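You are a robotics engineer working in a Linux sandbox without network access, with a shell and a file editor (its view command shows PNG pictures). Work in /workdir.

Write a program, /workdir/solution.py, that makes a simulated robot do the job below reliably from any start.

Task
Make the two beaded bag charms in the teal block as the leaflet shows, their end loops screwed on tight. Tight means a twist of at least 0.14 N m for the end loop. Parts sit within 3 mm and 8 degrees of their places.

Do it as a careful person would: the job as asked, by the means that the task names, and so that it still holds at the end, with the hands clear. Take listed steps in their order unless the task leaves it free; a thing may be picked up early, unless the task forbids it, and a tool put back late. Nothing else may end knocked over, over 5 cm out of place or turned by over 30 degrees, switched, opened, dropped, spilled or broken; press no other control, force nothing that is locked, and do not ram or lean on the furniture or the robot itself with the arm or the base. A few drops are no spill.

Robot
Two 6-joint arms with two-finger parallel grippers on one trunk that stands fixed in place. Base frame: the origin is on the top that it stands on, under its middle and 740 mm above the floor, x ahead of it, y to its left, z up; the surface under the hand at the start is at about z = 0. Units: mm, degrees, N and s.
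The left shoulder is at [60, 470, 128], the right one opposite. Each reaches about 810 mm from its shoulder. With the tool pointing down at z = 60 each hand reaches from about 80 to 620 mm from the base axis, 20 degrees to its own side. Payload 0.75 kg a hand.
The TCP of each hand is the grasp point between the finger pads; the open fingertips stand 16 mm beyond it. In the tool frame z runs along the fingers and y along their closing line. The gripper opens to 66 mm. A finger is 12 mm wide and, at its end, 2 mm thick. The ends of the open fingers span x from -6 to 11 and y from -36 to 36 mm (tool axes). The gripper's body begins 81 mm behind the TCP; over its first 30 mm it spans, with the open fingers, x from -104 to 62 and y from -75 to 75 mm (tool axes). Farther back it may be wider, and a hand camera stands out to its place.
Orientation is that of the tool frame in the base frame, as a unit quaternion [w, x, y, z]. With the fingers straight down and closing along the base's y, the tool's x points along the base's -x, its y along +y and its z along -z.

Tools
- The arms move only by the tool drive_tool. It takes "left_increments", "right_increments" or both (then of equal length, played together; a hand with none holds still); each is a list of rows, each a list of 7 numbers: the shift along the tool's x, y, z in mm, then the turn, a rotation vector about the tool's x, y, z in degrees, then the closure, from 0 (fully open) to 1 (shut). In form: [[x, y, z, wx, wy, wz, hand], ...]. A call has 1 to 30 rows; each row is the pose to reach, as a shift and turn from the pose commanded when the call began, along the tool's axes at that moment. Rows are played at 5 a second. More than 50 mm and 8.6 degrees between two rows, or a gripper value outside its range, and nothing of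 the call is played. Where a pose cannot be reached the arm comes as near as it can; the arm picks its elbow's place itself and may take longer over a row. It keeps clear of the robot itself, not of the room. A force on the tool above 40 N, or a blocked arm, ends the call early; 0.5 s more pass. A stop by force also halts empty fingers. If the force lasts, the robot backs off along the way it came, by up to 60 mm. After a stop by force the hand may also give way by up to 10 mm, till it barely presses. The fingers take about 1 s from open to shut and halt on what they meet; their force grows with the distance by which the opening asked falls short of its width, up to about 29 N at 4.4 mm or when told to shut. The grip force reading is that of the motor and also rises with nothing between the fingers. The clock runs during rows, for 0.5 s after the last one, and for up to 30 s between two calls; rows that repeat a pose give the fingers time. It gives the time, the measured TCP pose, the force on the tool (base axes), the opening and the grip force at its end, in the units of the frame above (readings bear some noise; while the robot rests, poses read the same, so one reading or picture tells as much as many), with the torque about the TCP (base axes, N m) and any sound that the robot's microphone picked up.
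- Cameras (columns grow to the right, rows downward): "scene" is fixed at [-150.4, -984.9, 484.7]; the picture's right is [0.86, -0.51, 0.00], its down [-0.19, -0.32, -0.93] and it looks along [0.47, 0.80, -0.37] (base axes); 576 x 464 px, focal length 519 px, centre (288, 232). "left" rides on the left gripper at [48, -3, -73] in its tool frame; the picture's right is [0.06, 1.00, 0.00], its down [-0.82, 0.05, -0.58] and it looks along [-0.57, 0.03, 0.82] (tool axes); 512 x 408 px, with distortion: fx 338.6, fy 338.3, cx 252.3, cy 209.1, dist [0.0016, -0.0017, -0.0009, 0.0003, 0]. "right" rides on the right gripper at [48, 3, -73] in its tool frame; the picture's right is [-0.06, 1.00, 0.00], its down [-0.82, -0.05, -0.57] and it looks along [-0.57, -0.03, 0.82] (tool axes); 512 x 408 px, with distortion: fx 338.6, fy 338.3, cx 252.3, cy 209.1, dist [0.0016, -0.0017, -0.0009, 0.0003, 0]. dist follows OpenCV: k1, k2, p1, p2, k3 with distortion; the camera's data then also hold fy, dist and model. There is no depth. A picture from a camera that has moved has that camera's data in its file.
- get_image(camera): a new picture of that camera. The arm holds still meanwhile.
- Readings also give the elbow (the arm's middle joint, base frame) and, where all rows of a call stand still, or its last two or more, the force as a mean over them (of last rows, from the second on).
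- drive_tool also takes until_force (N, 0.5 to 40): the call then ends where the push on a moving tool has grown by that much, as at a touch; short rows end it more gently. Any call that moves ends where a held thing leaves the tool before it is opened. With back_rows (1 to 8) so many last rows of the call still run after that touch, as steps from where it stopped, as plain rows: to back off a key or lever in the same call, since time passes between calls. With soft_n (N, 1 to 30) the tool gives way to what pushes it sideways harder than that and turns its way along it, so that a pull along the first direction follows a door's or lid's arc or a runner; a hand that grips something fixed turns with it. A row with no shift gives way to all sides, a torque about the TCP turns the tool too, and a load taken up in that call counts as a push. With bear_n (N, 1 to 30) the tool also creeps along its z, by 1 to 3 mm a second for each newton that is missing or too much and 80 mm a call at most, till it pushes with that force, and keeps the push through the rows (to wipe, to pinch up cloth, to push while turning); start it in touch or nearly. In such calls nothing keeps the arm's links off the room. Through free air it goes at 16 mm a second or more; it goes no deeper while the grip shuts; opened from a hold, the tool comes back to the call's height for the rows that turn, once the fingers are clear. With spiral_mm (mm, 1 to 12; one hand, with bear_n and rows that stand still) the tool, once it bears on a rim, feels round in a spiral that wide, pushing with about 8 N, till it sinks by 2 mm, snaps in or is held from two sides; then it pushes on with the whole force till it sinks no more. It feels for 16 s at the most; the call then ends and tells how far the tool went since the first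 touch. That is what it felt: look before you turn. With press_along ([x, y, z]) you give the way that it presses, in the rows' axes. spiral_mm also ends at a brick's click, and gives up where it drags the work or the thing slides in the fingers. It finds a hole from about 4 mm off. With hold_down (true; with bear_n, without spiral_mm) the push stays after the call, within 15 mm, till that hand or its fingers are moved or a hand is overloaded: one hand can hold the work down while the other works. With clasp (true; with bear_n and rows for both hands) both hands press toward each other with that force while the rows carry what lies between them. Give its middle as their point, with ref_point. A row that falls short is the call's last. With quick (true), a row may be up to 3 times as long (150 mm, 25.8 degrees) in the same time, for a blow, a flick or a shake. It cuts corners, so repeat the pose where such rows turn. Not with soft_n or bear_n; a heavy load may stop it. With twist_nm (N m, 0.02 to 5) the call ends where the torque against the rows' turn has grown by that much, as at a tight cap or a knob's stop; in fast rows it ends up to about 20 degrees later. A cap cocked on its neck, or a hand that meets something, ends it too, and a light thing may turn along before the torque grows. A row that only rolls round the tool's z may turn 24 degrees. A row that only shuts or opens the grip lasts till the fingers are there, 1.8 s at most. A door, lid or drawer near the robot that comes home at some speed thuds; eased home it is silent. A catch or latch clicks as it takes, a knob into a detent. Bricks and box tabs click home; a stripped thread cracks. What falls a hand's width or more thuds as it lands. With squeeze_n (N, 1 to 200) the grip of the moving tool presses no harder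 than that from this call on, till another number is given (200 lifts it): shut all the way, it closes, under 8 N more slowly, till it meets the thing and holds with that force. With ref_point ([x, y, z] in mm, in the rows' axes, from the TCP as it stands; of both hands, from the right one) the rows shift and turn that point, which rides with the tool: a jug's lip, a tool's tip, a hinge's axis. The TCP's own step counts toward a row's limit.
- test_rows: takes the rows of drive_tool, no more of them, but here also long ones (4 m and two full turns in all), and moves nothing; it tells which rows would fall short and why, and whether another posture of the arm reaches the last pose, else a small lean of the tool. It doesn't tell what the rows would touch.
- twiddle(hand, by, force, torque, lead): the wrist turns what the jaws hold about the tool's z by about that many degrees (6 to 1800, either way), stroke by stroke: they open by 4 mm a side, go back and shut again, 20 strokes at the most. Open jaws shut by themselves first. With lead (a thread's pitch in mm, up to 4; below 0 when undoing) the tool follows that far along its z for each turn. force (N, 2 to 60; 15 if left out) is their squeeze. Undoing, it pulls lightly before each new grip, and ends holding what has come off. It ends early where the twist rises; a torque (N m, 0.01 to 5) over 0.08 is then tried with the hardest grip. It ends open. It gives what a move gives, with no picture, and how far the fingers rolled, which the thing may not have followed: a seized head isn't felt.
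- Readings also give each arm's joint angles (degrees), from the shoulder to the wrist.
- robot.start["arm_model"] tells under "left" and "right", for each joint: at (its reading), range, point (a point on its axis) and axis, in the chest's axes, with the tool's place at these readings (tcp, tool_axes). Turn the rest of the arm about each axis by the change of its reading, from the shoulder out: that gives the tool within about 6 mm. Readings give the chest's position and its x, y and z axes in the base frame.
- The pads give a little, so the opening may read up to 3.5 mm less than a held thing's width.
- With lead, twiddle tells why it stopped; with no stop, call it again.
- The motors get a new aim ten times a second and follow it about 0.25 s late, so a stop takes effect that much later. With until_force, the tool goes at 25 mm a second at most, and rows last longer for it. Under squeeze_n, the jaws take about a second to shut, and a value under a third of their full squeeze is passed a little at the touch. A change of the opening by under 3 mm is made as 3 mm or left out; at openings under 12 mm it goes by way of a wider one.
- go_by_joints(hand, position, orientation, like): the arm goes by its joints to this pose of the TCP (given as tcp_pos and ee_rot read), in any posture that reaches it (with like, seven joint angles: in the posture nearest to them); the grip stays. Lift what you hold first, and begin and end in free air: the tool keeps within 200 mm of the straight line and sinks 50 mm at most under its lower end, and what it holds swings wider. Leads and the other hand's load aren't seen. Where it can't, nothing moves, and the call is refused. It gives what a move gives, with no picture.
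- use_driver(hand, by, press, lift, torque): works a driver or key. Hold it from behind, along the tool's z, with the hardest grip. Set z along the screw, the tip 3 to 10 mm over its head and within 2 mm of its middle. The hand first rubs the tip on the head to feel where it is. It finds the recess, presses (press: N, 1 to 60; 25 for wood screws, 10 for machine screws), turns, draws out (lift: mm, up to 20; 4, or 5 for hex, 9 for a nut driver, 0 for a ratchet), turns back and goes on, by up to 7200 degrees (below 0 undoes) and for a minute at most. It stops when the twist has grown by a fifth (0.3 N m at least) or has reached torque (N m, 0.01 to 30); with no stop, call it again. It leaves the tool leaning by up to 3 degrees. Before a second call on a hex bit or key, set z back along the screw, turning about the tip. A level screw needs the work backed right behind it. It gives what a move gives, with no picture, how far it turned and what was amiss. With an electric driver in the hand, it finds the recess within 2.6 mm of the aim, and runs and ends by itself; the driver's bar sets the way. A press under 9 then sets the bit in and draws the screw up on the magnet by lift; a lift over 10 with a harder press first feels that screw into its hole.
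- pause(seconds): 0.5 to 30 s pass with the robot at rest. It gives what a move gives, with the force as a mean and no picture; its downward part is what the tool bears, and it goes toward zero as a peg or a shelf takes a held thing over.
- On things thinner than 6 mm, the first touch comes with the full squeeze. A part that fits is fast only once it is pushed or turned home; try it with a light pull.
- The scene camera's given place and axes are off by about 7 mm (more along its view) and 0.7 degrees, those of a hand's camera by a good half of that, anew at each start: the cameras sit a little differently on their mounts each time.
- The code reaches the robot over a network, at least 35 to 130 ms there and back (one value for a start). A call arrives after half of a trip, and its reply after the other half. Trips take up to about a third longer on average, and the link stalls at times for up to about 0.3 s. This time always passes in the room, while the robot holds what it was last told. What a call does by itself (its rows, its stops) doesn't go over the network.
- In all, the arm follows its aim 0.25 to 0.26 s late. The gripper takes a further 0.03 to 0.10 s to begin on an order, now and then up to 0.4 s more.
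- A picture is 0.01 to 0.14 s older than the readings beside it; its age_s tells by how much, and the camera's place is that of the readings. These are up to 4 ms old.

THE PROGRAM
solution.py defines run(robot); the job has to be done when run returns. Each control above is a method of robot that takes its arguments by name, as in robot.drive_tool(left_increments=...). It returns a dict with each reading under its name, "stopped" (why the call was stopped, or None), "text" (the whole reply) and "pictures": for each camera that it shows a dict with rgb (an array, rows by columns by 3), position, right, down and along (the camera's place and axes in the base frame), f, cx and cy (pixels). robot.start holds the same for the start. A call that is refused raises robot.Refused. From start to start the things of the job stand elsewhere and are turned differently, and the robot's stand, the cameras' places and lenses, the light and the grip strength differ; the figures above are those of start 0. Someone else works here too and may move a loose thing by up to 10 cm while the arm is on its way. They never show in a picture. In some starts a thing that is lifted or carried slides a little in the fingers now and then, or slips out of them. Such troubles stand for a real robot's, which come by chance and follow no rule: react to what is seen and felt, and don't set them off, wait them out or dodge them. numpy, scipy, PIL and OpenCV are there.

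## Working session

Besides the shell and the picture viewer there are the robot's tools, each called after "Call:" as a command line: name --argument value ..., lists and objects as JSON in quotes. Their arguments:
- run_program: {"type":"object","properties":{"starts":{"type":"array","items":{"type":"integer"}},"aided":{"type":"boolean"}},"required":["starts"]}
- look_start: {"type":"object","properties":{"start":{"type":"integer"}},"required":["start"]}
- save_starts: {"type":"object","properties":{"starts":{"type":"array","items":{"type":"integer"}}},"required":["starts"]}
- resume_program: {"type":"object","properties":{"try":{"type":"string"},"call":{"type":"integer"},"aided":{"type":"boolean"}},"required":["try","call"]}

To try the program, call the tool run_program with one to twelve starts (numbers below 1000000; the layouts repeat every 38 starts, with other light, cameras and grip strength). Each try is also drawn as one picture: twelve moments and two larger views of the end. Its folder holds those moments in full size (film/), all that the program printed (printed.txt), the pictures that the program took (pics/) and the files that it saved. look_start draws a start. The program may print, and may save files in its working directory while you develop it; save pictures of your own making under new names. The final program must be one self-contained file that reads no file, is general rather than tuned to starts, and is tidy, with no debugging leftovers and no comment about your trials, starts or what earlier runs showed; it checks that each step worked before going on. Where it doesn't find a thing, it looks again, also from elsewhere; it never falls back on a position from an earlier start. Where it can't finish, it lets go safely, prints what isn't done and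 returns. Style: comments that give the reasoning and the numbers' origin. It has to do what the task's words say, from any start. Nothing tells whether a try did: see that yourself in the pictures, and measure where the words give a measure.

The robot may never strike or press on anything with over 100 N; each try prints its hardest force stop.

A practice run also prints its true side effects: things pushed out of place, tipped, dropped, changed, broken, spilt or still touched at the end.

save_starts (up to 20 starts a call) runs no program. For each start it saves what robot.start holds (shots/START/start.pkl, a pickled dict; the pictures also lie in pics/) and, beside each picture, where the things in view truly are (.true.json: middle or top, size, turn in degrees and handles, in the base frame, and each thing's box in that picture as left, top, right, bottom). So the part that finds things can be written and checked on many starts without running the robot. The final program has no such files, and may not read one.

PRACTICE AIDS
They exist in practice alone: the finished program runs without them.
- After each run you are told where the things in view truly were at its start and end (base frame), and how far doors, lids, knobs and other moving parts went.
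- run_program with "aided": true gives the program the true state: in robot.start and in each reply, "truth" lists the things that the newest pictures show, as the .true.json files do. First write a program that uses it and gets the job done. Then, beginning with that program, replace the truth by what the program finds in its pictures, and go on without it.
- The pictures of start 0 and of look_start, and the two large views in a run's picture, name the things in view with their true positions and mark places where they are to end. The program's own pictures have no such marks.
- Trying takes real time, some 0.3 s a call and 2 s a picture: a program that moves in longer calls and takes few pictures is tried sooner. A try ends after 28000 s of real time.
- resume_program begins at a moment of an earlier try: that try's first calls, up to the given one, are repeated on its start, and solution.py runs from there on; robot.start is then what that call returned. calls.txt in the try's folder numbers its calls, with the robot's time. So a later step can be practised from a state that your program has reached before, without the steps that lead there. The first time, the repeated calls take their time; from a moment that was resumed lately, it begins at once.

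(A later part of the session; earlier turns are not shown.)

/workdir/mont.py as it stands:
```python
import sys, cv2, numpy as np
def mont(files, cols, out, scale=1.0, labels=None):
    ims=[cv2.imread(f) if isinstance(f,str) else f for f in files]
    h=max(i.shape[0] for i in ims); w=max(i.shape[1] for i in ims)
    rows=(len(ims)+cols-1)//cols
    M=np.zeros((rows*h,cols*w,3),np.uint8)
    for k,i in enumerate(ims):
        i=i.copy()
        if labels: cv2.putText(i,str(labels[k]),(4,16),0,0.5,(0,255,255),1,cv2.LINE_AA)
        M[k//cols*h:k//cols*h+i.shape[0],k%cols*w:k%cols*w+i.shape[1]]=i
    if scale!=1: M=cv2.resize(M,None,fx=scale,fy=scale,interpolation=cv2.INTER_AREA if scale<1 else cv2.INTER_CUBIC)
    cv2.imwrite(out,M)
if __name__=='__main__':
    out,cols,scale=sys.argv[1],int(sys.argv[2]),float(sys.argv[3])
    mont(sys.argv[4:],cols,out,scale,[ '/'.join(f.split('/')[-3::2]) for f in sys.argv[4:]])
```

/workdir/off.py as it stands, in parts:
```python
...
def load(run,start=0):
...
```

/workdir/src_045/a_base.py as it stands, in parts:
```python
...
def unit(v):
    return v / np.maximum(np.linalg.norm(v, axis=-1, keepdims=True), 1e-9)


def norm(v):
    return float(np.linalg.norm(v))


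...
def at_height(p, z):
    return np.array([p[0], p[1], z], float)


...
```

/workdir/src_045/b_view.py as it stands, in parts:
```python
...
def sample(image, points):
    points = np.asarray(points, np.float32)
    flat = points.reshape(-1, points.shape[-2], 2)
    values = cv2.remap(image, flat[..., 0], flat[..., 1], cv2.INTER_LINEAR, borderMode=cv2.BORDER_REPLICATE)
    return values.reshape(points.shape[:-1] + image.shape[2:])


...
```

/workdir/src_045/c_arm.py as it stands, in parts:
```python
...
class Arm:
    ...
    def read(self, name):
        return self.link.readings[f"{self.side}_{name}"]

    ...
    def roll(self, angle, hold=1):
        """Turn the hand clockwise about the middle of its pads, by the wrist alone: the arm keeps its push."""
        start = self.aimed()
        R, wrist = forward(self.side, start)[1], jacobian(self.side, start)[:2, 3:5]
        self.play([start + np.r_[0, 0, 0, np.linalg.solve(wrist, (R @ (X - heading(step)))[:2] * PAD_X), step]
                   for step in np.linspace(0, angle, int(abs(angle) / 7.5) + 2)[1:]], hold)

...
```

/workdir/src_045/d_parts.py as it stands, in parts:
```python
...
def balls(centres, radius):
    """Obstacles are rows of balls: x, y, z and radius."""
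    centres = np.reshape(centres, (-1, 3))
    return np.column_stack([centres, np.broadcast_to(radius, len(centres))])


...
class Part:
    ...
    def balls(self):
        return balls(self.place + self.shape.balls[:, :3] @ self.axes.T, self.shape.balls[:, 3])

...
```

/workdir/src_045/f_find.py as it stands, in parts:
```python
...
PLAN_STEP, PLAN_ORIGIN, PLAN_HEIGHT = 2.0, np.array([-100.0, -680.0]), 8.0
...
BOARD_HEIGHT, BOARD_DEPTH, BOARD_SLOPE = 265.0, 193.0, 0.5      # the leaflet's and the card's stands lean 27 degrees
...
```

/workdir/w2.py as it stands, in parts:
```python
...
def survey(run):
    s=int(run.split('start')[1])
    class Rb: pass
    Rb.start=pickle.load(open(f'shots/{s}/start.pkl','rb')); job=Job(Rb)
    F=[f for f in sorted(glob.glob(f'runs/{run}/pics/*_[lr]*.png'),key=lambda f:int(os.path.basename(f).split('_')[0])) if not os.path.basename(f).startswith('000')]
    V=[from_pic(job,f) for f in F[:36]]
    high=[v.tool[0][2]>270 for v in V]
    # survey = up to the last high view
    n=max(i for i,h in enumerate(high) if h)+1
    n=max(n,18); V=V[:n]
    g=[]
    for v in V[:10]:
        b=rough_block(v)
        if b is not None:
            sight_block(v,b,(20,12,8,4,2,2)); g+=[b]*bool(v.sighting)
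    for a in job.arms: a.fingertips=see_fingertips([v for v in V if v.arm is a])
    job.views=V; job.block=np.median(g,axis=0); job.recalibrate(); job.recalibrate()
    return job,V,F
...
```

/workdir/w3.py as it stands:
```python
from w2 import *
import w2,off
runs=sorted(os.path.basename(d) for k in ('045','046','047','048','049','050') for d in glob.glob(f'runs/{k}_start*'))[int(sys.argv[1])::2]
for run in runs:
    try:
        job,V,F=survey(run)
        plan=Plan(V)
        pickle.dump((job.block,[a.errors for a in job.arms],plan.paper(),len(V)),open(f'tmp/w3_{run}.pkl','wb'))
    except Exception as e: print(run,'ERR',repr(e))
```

View /workdir/tmp/k.png

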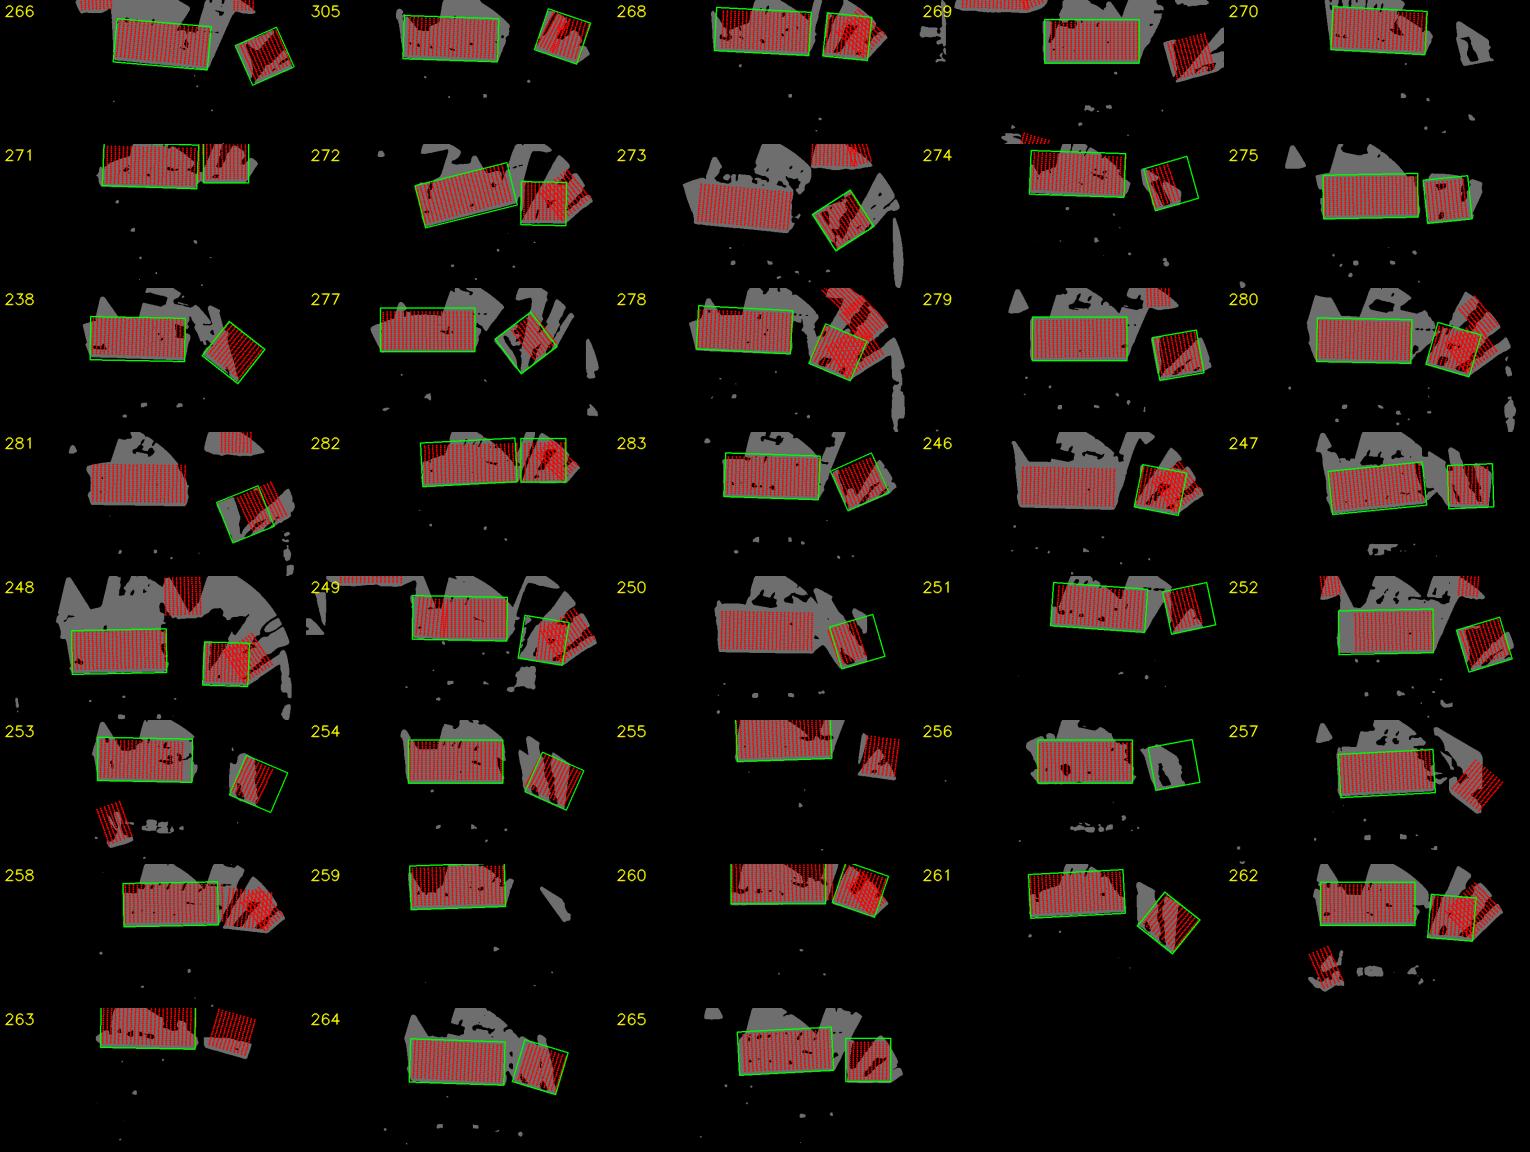

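```bash
cd /workdir && python3 - <<'EOF'
import re
s=open('w2.py').read()
s=s.replace("""    n=max(i for i,h in enumerate(high) if h)+1
    n=max(n,18); V=V[:n]
""","""    n=18
    while high[n]: n+=1
    V=V[:n]
""")
open('w2.py','w').write(s)
s=open('w3.py').read()
s=s.replace("for d in glob.glob(f'runs/{k}_start*'))","for d in glob.glob(f'runs/{k}_start*') if d[-3:] in '269 249 253 256 262'.split())")
open('w3b.py','w').write(s)
EOF
export OMP_NUM_THREADS=1 OPENBLAS_NUM_THREADS=1; (python3 w3b.py 0 | grep -v calibration) & (python3 w3b.py 1 | grep -v calibration); wait
cat > w_new.py <<'EOF'
def whole_edge(mask, a, b):
    """The ends of the paper's edge of which a to b is a stretch: print leaves gaps of up to 60 mm in it."""
    along, steps = unit(b - a), np.arange(-130, norm(b - a) + 130, 5)
    inside, outside = (sample(mask, (a + np.outer(steps, along) + np.cross(Z, along) * depth)[:, 1::-1] / PLAN_STEP
                              - PLAN_ORIGIN[::-1] / PLAN_STEP) > 0 for depth in (12, -12))
    edge = steps[(inside & ~outside) | (np.abs(steps - norm(b - a) / 2) <= norm(b - a) / 2)]
    run = next(run for run in np.split(edge, np.flatnonzero(np.diff(edge) > 60) + 1) if 0 in run)
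    return a + along * run[0], a + along * run[-1]


def find_boards(paper):
    """Balls that fill the stands whose lower edges bound the paper toward the robot."""
    mask = ndimage.binary_opening(ndimage.binary_closing(paper, np.ones((15, 15))), iterations=5).astype(np.uint8)
    found = [np.zeros((0, 4))]
    for contour in cv2.findContours(mask, cv2.RETR_EXTERNAL, cv2.CHAIN_APPROX_NONE)[0]:
        corners = cv2.approxPolyDP(contour, 4, True)[:, 0, ::-1] * PLAN_STEP + PLAN_ORIGIN
        for a, b in zip(corners, np.roll(corners, -1, axis=0)):
            a, b = at_height(a, 0), at_height(b, 0)
            back = unit(np.cross(Z, b - a))
            if norm(b - a) > 70 and back[0] > 0.68 and cv2.contourArea(contour) > 1500:
                a, b = whole_edge(mask, a, b)
                front = np.linspace(a, b, int(norm(b - a) / 18) + 2)
                for z in np.arange(10, BOARD_HEIGHT, 18):
                    found += [balls(front + Z * z + back * depth, 14)
                              for depth in np.arange(BOARD_SLOPE * z + 13, BOARD_DEPTH - z / 6, 36)]
    return np.vstack(found)
EOF
python3 w4.py old > tmp/old.txt; python3 w4.py > tmp/new.txt; paste -d'\n' tmp/old.txt tmp/new.txt | awk 'NR%2{a=$0;next}{ if(a!=$0){print "old " a; print "new " $0} else print "same " $0}'
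```

```text
old 266 | 0 | 18 | leaf ends   6   3 max   6 | bead ends  10  -2 max  10 | parts gap 60 | 2205
new 266 | 0 | 18 | leaf ends   2  -1 max   4 | bead ends   6  -1 max   6 | parts gap 59 | 2340
old 305 | 1 | 18 | leaf ends  13  -6 max  13 | bead ends   7  -1 max   7 | parts gap 40 | 1665
new 305 | 1 | 18 | leaf ends  -1  -5 max  -0 | bead ends  -6   1 max   1 | parts gap 40 | 2205
old 268 | 2 | 18 | leaf ends  19  -1 max  19 | bead ends   1  -2 max   1 | parts gap 69 | 1980
new 268 | 2 | 18 | leaf ends  -7  -3 max  -1 | bead ends  -4  -2 max  -1 | parts gap 69 | 2790
old 269 | 3 | 18 | leaf ends  -1  -4 max  -1 | ? | parts gap -9 | 1800
new 269 | 3 | 18 | leaf ends  -3  -5 max  -1 | ? | parts gap -7 | 2025
old 270 | 4 | 18 | leaf ends  -2  -4 max  -2 | ? | parts gap 51 | 1080
new 270 | 4 | 18 | leaf ends  -6  -4 max  -2 | ? | parts gap 51 | 1125
old 271 | 5 | 18 | leaf ends -12   1 max   1 | bead ends  -5   3 max   3 | parts gap 81 | 1665
new 271 | 5 | 18 | leaf ends  -6  -6 max  -3 | bead ends  -2  -2 max  -1 | parts gap 77 | 1755
old 272 | 6 | 18 | leaf ends  -1  14 max  14 | bead ends   6   4 max   6 | parts gap 91 | 2025
new 272 | 6 | 18 | leaf ends  -3   3 max   4 | bead ends   3   3 max   5 | parts gap 91 | 2295
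old 273 | 7 | 18 | ? | bead ends   2  -8 max   2 | parts gap 44 | 2430
new 273 | 7 | 18 | ? | bead ends   2  -7 max   2 | parts gap 44 | 2790
old 274 | 8 | 18 | leaf ends   4  -8 max   4 | bead ends  -6  74 max  74 | parts gap 52 | 1395
new 274 | 8 | 18 | leaf ends  -1  -9 max   1 | bead ends  -8  71 max  71 | parts gap 52 | 1485
old 275 | 9 | 18 | leaf ends  -2  -4 max  -2 | bead ends   3  10 max  10 | parts gap 57 | 1530
new 275 | 9 | 18 | leaf ends  -6  -4 max  -3 | bead ends  -2  -7 max  -2 | parts gap 56 | 1755
old 238 | 10 | 18 | leaf ends   9   0 max   9 | bead ends   1   2 max   3 | parts gap 117 | 1620
new 238 | 10 | 18 | leaf ends   6  -1 max   7 | bead ends   2   4 max   4 | parts gap 117 | 1665
old 277 | 11 | 18 | leaf ends  -1  -4 max  -1 | bead ends  72  -3 max  72 | parts gap 48 | 1440
new 277 | 11 | 18 | leaf ends -10  -9 max  -5 | bead ends  -2  -4 max  -2 | parts gap 48 | 1755
old 278 | 12 | 18 | leaf ends  -6  -5 max  -4 | bead ends  -2  -7 max  -1 | parts gap 53 | 2880
new 278 | 12 | 18 | leaf ends -11  -8 max  -4 | bead ends  -3  -6 max  -1 | parts gap 52 | 3240
old 279 | 13 | 18 | leaf ends  -9  -0 max  -0 | bead ends   4   1 max   4 | parts gap 42 | 1890
new 279 | 13 | 18 | leaf ends  -6  -3 max  -0 | bead ends   0  -1 max   1 | parts gap 43 | 2160
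old 280 | 14 | 18 | leaf ends  -4  -3 max  -2 | bead ends   0  -4 max   0 | parts gap 54 | 2385
new 280 | 14 | 18 | leaf ends  -4  -8 max  -2 | bead ends  -7  -2 max  -2 | parts gap 54 | 2700
old 281 | 15 | 18 | ? | bead ends  87  -3 max  87 | parts gap 64 | 1980
new 281 | 15 | 18 | ? | bead ends  -8  -3 max  -0 | parts gap 64 | 2520
old 282 | 16 | 18 | leaf ends   2  -8 max   2 | bead ends -11 -11 max  -5 | parts gap 82 | 1935
new 282 | 16 | 18 | leaf ends  -5  -8 max  -3 | bead ends  -9  -6 max  -5 | parts gap 82 | 1980
old 283 | 17 | 18 | leaf ends   1  -6 max   1 | bead ends   1 -12 max   1 | parts gap 63 | 1620
new 283 | 17 | 18 | leaf ends  -9  -6 max  -4 | bead ends  -3  -9 max  -3 | parts gap 63 | 1755
old 246 | 18 | 18 | ? | bead ends  -0   2 max   2 | parts gap 69 | 2070
new 246 | 18 | 18 | ? | bead ends  -3  -1 max   1 | parts gap 68 | 2160
old 247 | 19 | 18 | leaf ends   0   7 max   7 | bead ends   1  15 max  15 | parts gap 65 | 1575
new 247 | 19 | 18 | leaf ends  -0  -0 max   2 | bead ends   3   8 max   8 | parts gap 65 | 1665
old 248 | 20 | 18 | leaf ends  -1   1 max   1 | bead ends   4  -1 max   4 | parts gap 65 | 2520
new 248 | 20 | 18 | leaf ends  -1  -1 max   1 | bead ends  -2  -2 max   0 | parts gap 65 | 2880
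old 249 | 21 | 22 | leaf ends  10  -4 max  10 | bead ends  67  -4 max  67 | parts gap 29 | 2700
new 249 | 21 | 22 | leaf ends  -0  -2 max  -0 | bead ends  -8  -4 max  -1 | parts gap 29 | 3735
old 250 | 22 | 18 | ? | bead ends  -5  71 max  71 | parts gap 76 | 1440
new 250 | 22 | 18 | ? | bead ends  -2  72 max  72 | parts gap 76 | 1485
old 251 | 23 | 18 | leaf ends  12  -7 max  12 | bead ends   3  48 max  48 | parts gap 80 | 1395
new 251 | 23 | 18 | leaf ends  -5  -5 max  -3 | bead ends  -1  52 max  52 | parts gap 80 | 1485
old 252 | 24 | 18 | leaf ends  62  -4 max  62 | bead ends   8   3 max   8 | parts gap 44 | 1935
new 252 | 24 | 18 | leaf ends  -5  -3 max  -2 | bead ends   3   4 max   4 | parts gap 44 | 2430
old 253 | 25 | 18 | leaf ends   1  -5 max   1 | bead ends  -1  61 max  61 | parts gap 44 | 1440
new 253 | 25 | 18 | leaf ends  -4  -3 max  -1 | bead ends   0  58 max  58 | parts gap 44 | 1530
old 254 | 26 | 18 | leaf ends  -1  -2 max  -1 | bead ends   4   4 max   4 | parts gap 63 | 1620
new 254 | 26 | 18 | leaf ends  -2  -6 max  -0 | bead ends   3   4 max   4 | parts gap 63 | 1710
old 255 | 27 | 18 | leaf ends  -7  -1 max  -1 | ? | parts gap 57 | 1485
new 255 | 27 | 18 | leaf ends  -5  -5 max  -2 | ? | parts gap 57 | 1620
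old 256 | 28 | 18 | leaf ends  -3  -1 max  -1 | bead ends  95 286 max 286 | parts gap 44 | 1080
new 256 | 28 | 18 | leaf ends  -6  -4 max  -2 | bead ends  83 273 max 273 | parts gap 43 | 1125
old 257 | 29 | 18 | leaf ends  -1   8 max   8 | ? | parts gap 51 | 1530
new 257 | 29 | 18 | leaf ends   1   0 max   3 | ? | parts gap 52 | 1755
old 258 | 30 | 18 | leaf ends   1  -4 max   1 | ? | parts gap 46 | 1980
new 258 | 30 | 18 | leaf ends  -3  -8 max  -1 | ? | parts gap 47 | 2430
old 259 | 31 | 18 | leaf ends   1  -5 max   1 | ? | parts gap 86 | 1080
new 259 | 31 | 18 | leaf ends  -3  -8 max  -1 | ? | parts gap 86 | 1125
old 260 | 32 | 18 | leaf ends  -6  -2 max  -1 | bead ends  -7  -4 max  -3 | parts gap 95 | 2025
new 260 | 32 | 18 | leaf ends -11  -2 max  -1 | bead ends  -6  -8 max  -4 | parts gap 95 | 2205
old 261 | 33 | 18 | leaf ends  -0   4 max   4 | bead ends   0  -0 max   2 | parts gap 94 | 1620
new 261 | 33 | 18 | leaf ends  -2  -3 max   1 | bead ends   1  -0 max   2 | parts gap 94 | 1710
old 262 | 34 | 18 | leaf ends  -0  -4 max  -0 | bead ends   3  -1 max   3 | parts gap 46 | 2070
new 262 | 34 | 18 | leaf ends  -4  -3 max  -1 | bead ends  -4  -6 max  -1 | parts gap 46 | 2295
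old 263 | 35 | 18 | leaf ends   1  -7 max   1 | ? | parts gap 46 | 1575
new 263 | 35 | 18 | leaf ends  -3  -8 max  -1 | ? | parts gap 46 | 2070
old 264 | 36 | 18 | leaf ends   8  -8 max   8 | bead ends  10  -7 max  10 | parts gap 43 | 1575
new 264 | 36 | 18 | leaf ends   0  -4 max   0 | bead ends  -6  -9 max  -4 | parts gap 44 | 1755
old 265 | 37 | 18 | leaf ends  13  -8 max  13 | bead ends   4 -11 max   4 | parts gap 65 | 1575
new 265 | 37 | 18 | leaf ends  -4  -5 max  -3 | bead ends  -5 -13 max  -5 | parts gap 65 | 1710
```

View /workdir/tmp/k.png

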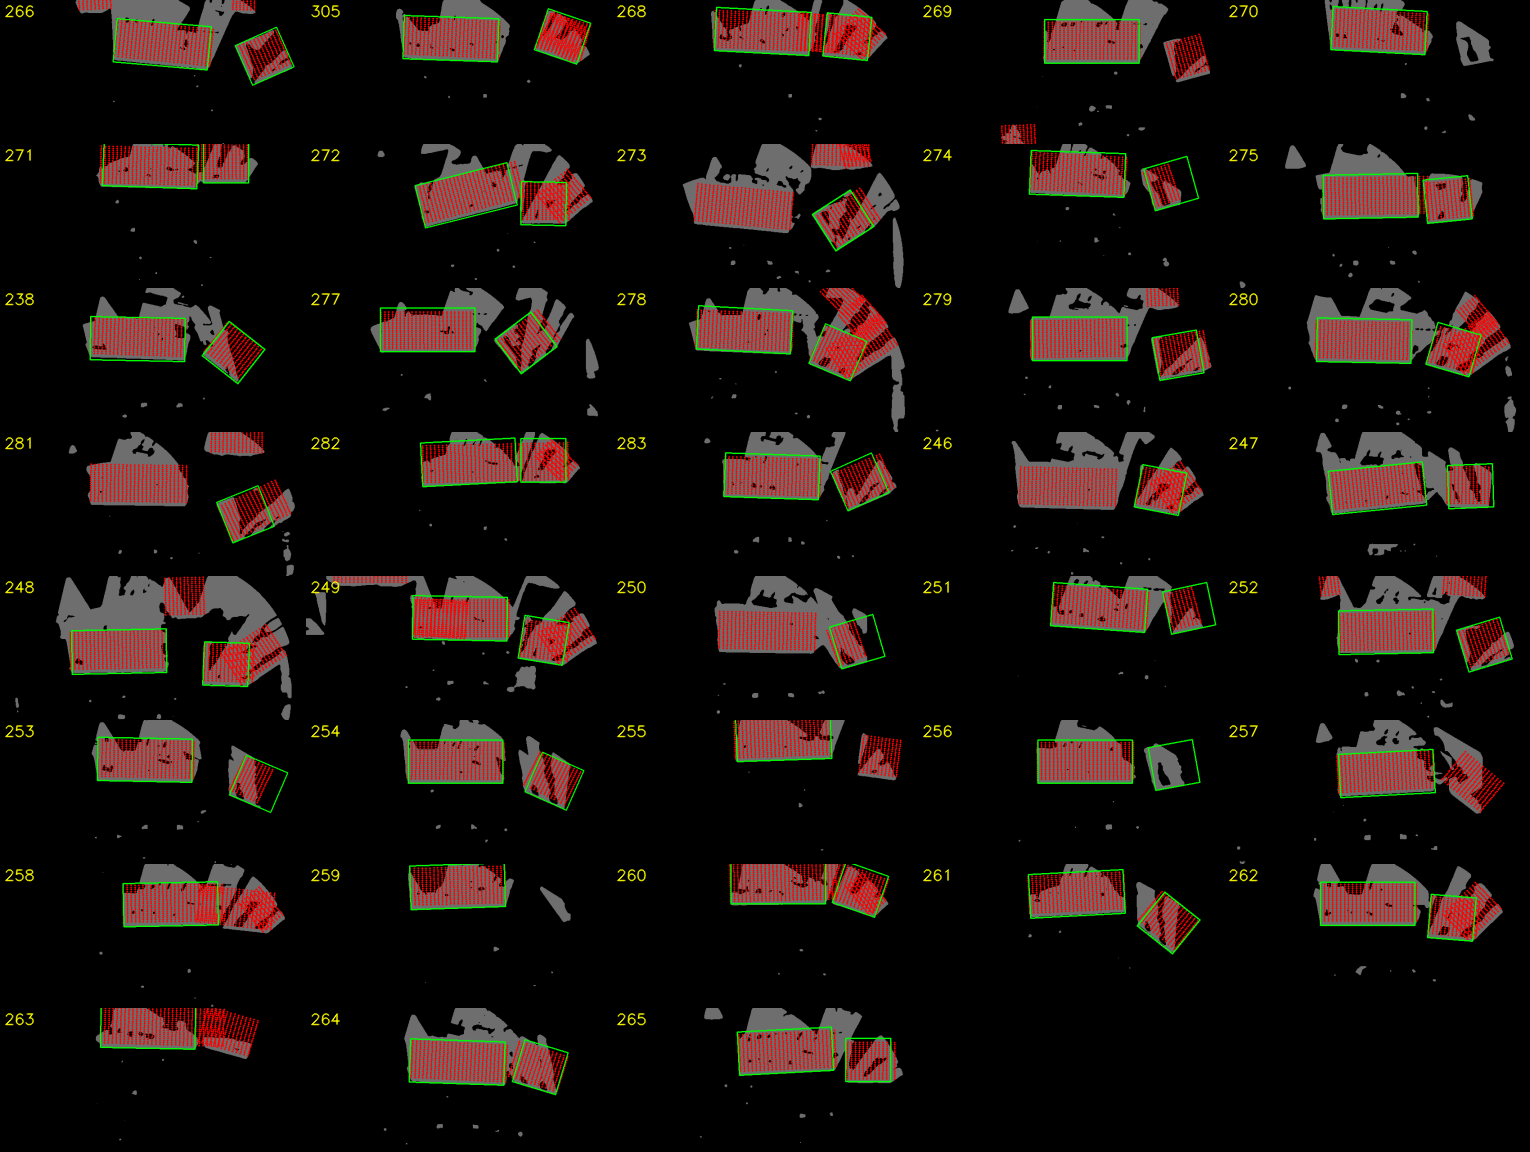

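```bash
cd /workdir && cat > w5.py <<'EOF'
from off import *
exec(open('w_new.py').read())
ims=[];L=[]
for s in (256,270,259,269,253,250):
    f=glob.glob(f'tmp/w3_*start{s}.pkl')[0]; block,E,paper,n=pickle.load(open(f,'rb'))
    mask = ndimage.binary_opening(ndimage.binary_closing(paper, np.ones((15, 15))), iterations=5).astype(np.uint8)
    im=np.dstack([paper*110,mask*110,mask*110]).astype(np.uint8)
    for contour in cv2.findContours(mask, cv2.RETR_EXTERNAL, cv2.CHAIN_APPROX_NONE)[0]:
        P=cv2.approxPolyDP(contour, 4, True); cv2.polylines(im,[P],True,(0,255,0),1)
        corners=P[:, 0, ::-1] * PLAN_STEP + PLAN_ORIGIN
        for a, b in zip(corners, np.roll(corners, -1, axis=0)):
            a, b = at_height(a, 0), at_height(b, 0); back = unit(np.cross(Z, b - a))
            if back[0]>0.68 and norm(b-a)>25 and cv2.contourArea(contour)>600:
                c,d=whole_edge(mask,a,b); print(s,a[:2],b[:2],'len %.0f whole %.0f area %.0f'%(norm(b-a),norm(d-c),cv2.contourArea(contour)))
    ims.append(im[::-1,::-1].copy()); L.append(str(s))
mont(ims,2,'tmp/k.png',labels=L)
EOF
python3 w5.py
```

```text
256 [458. 138.] [ 460. -264.] len 402 whole 425 area 21954
256 [ 430. -384.] [ 444. -412.] len 31 whole 35 area 5499
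256 [ 488. -402.] [ 484. -434.] len 32 whole 80 area 5499
256 [ 442. -446.] [ 448. -494.] len 48 whole 135 area 5499
270 [518. 196.] [ 498. -210.] len 406 whole 425 area 21446
270 [ 446. -392.] [ 460. -422.] len 33 whole 30 area 4592
270 [ 512. -408.] [ 508. -440.] len 32 whole 80 area 4592
270 [ 458. -452.] [ 466. -496.] len 45 whole 125 area 4592
259 [540. 202.] [ 550. -200.] len 402 whole 420 area 15348
269 [462. 110.] [ 460. -298.] len 408 whole 425 area 28736
269 [ 374. -478.] [ 410. -608.] len 135 whole 150 area 1884
269 [ 62. 334.] [ 60. 304.] len 30 whole 40 area 4716
269 [  0. 290.] [  4. 192.] len 98 whole 145 area 4716
269 [  4. 192.] [-18. 168.] len 33 whole 40 area 4716
253 [472. 236.] [ 464. -170.] len 406 whole 425 area 24708
253 [ 410. -342.] [ 358. -452.] len 122 whole 135 area 6330
250 [402. 194.] [ 394. -206.] len 400 whole 425 area 41370
250 [ 394. -206.] [ 424. -242.] len 47 whole 65 area 41370
250 [ 424. -242.] [ 424. -270.] len 28 whole 40 area 41370
250 [ 328. -340.] [ 368. -454.] len 121 whole 125 area 41370
```

View /workdir/tmp/k.png

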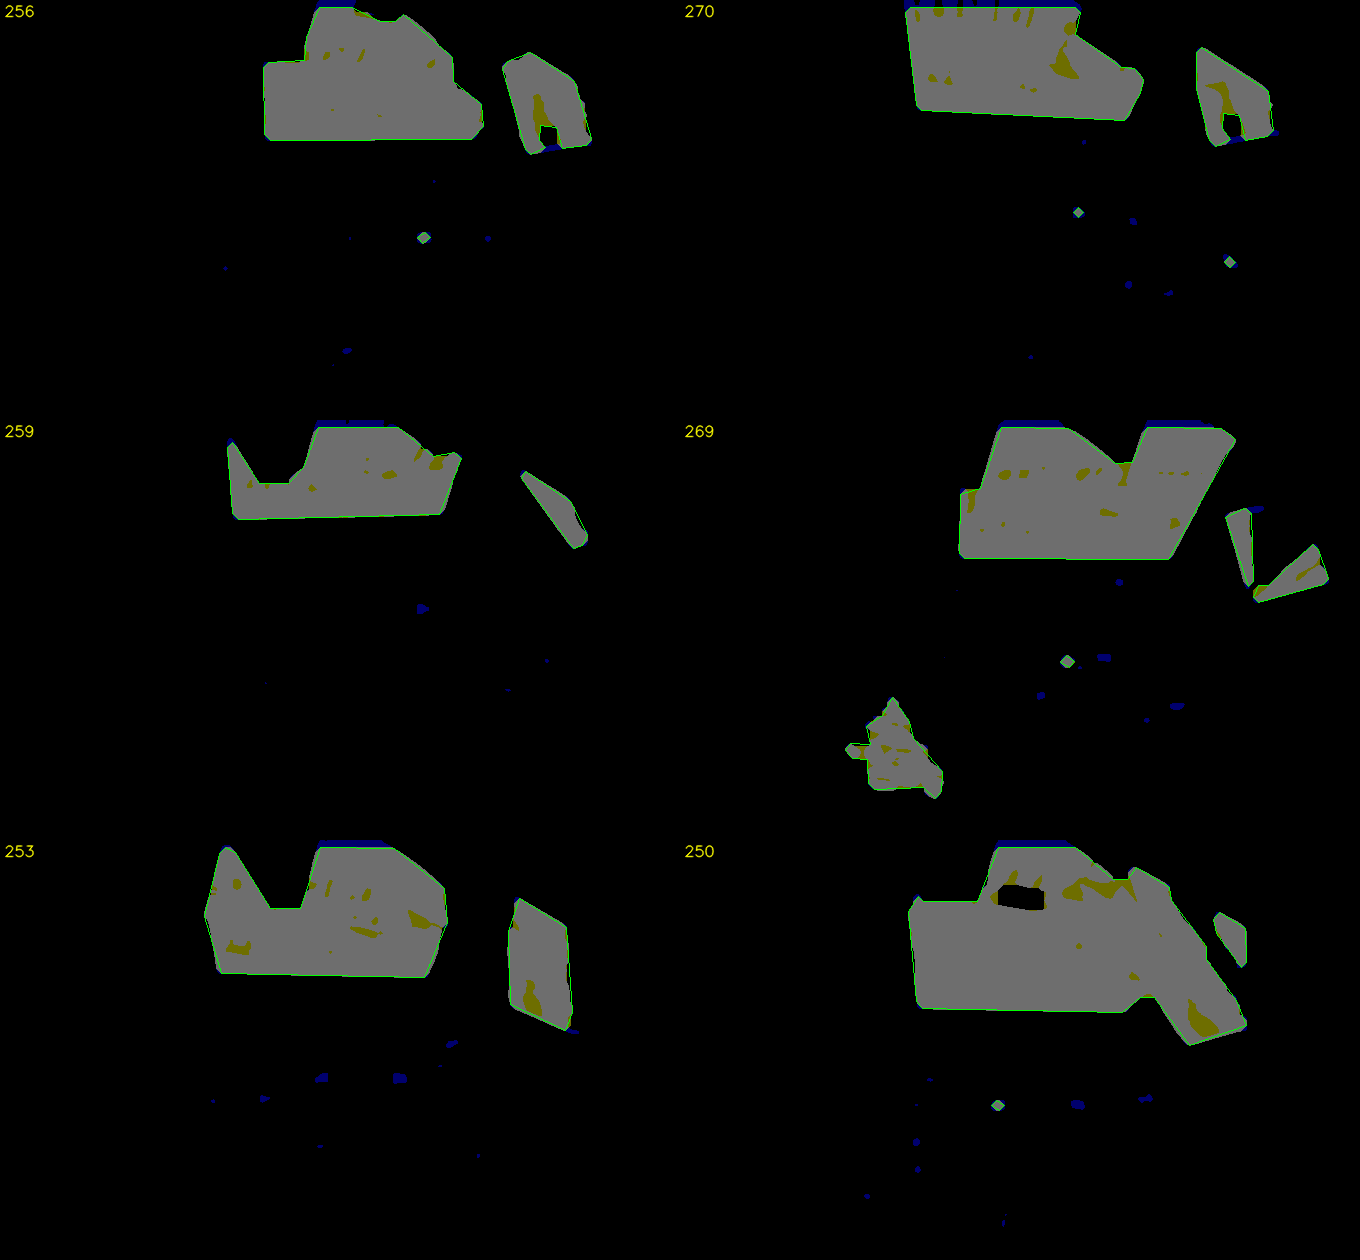

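```bash
cd /workdir && cat > w_new.py <<'EOF'
BOARD_NEAREST = 150.0       # the stands stand beyond the block; what is pale beside the trunk is glare


def whole_edge(mask, a, b):
    """The ends of the paper's edge of which a to b is a stretch: print leaves gaps of up to 60 mm in it."""
    along, length = unit(b - a), norm(b - a)
    steps = np.arange(-130, length + 130, 5)
    lines = np.array([a + np.outer(steps, along) + np.cross(Z, along) * depth for depth in (12, -12)])
    inside, outside = sample(mask, (lines[..., :2] - PLAN_ORIGIN)[..., ::-1] / PLAN_STEP) > 0
    edge = steps[(inside & ~outside) | ((steps >= 0) & (steps <= length))]
    stretch = next(run for run in np.split(edge, np.flatnonzero(np.diff(edge) > 60) + 1) if 0 in run)
    return a + along * stretch[0], a + along * stretch[-1]


def find_boards(paper):
    """Balls that fill the stands whose lower edges bound the paper toward the robot."""
    mask = ndimage.binary_opening(ndimage.binary_closing(paper, np.ones((15, 15))), iterations=5).astype(np.uint8)
    found = [np.zeros((0, 4))]
    for contour in cv2.findContours(mask, cv2.RETR_EXTERNAL, cv2.CHAIN_APPROX_NONE)[0]:
        corners = cv2.approxPolyDP(contour, 4, True)[:, 0, ::-1] * PLAN_STEP + PLAN_ORIGIN
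        for a, b in zip(corners, np.roll(corners, -1, axis=0)):
            a, b = at_height(a, 0), at_height(b, 0)
            back = unit(np.cross(Z, b - a))
            if norm(b - a) < 38 or back[0] < 0.68 or cv2.contourArea(contour) < 1500:
                continue
            a, b = whole_edge(mask, a, b)
            if norm(b - a) > 80 and (a[0] + b[0]) / 2 > BOARD_NEAREST:
                front = np.linspace(a, b, int(norm(b - a) / 18) + 2)
                for z in np.arange(10, BOARD_HEIGHT, 18):
                    found += [balls(front + Z * z + back * depth, 14)
                              for depth in np.arange(BOARD_SLOPE * z + 13, BOARD_DEPTH - z / 6, 36)]
    return np.vstack(found)
EOF
python3 w4.py
```

```text
266 | 0 | 18 | leaf ends   2  -1 max   4 | bead ends   6  -1 max   6 | parts gap 59 | 2655
305 | 1 | 18 | leaf ends  -1  -5 max  -0 | bead ends  -6   1 max   1 | parts gap 40 | 2475
268 | 2 | 18 | leaf ends  -7  -3 max  -1 | bead ends  -4  -2 max  -1 | parts gap 69 | 2790
269 | 3 | 18 | leaf ends  -3  -5 max  -1 | ? | parts gap 68 | 1575
270 | 4 | 18 | leaf ends  -6  -4 max  -2 | ? | parts gap 51 | 1485
271 | 5 | 18 | leaf ends  -6  -6 max  -3 | bead ends  -2  -2 max  -1 | parts gap 77 | 1755
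272 | 6 | 18 | leaf ends  -3   3 max   4 | bead ends   3   3 max   5 | parts gap 91 | 2295
273 | 7 | 18 | ? | bead ends   2  -7 max   2 | parts gap 44 | 3690
274 | 8 | 18 | leaf ends  -1  -9 max   1 | bead ends  -8  71 max  71 | parts gap 52 | 1485
275 | 9 | 18 | leaf ends  -6  -4 max  -3 | bead ends  -2  -7 max  -2 | parts gap 56 | 1755
238 | 10 | 18 | leaf ends   6  -1 max   7 | bead ends   2   4 max   4 | parts gap 117 | 1665
277 | 11 | 18 | leaf ends -10  -9 max  -5 | bead ends  -2  -4 max  -2 | parts gap 48 | 2070
278 | 12 | 18 | leaf ends -11  -8 max  -4 | bead ends  -3  -6 max  -1 | parts gap 52 | 3240
279 | 13 | 18 | leaf ends  -6  -3 max  -0 | bead ends   0  -1 max   1 | parts gap 43 | 2160
280 | 14 | 18 | leaf ends  -4  -8 max  -2 | bead ends  -7  -2 max  -2 | parts gap 54 | 2700
281 | 15 | 18 | ? | bead ends  -8  -3 max  -0 | parts gap 64 | 3555
282 | 16 | 18 | leaf ends  -5  -8 max  -3 | bead ends  -9  -6 max  -5 | parts gap 82 | 1980
283 | 17 | 18 | leaf ends  -9  -6 max  -4 | bead ends  -3  -9 max  -3 | parts gap 63 | 1755
246 | 18 | 18 | ? | bead ends  -3  -1 max   1 | parts gap 68 | 2160
247 | 19 | 18 | leaf ends  -0  -0 max   2 | bead ends   3   8 max   8 | parts gap 65 | 1935
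248 | 20 | 18 | leaf ends  -1  -1 max   1 | bead ends  -2  -2 max   0 | parts gap 65 | 3510
249 | 21 | 22 | leaf ends  -0  -2 max  -0 | bead ends  -8  -4 max  -1 | parts gap 29 | 3735
250 | 22 | 18 | ? | bead ends  -2  72 max  72 | parts gap 76 | 1485
251 | 23 | 18 | leaf ends  -5  -5 max  -3 | bead ends  -1  52 max  52 | parts gap 80 | 1485
252 | 24 | 18 | leaf ends  -5  -3 max  -2 | bead ends   3   4 max   4 | parts gap 43 | 2610
253 | 25 | 18 | leaf ends  -4  -3 max  -1 | bead ends   0  58 max  58 | parts gap 44 | 1530
254 | 26 | 18 | leaf ends  -2  -6 max  -0 | bead ends   3   4 max   4 | parts gap 63 | 1710
255 | 27 | 18 | leaf ends  -5  -5 max  -2 | ? | parts gap 57 | 1620
256 | 28 | 18 | leaf ends  -6  -4 max  -2 | bead ends  -0  52 max  52 | parts gap 43 | 1530
257 | 29 | 18 | leaf ends   1   0 max   3 | ? | parts gap 52 | 1755
258 | 30 | 18 | leaf ends  -3  -8 max  -1 | ? | parts gap 47 | 2430
259 | 31 | 18 | leaf ends  -3  -8 max  -1 | ? | parts gap 86 | 1125
260 | 32 | 18 | leaf ends -11  -2 max  -1 | bead ends  -6  -8 max  -4 | parts gap 95 | 2205
261 | 33 | 18 | leaf ends  -2  -3 max   1 | bead ends   1  -0 max   2 | parts gap 94 | 1710
262 | 34 | 18 | leaf ends  -4  -3 max  -1 | bead ends  -4  -6 max  -1 | parts gap 46 | 2295
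263 | 35 | 18 | leaf ends  -3  -8 max  -1 | ? | parts gap 46 | 2070
264 | 36 | 18 | leaf ends   0  -4 max   0 | bead ends  -6  -9 max  -4 | parts gap 44 | 1755
265 | 37 | 18 | leaf ends  -4  -5 max  -3 | bead ends  -5 -13 max  -5 | parts gap 65 | 1980
```

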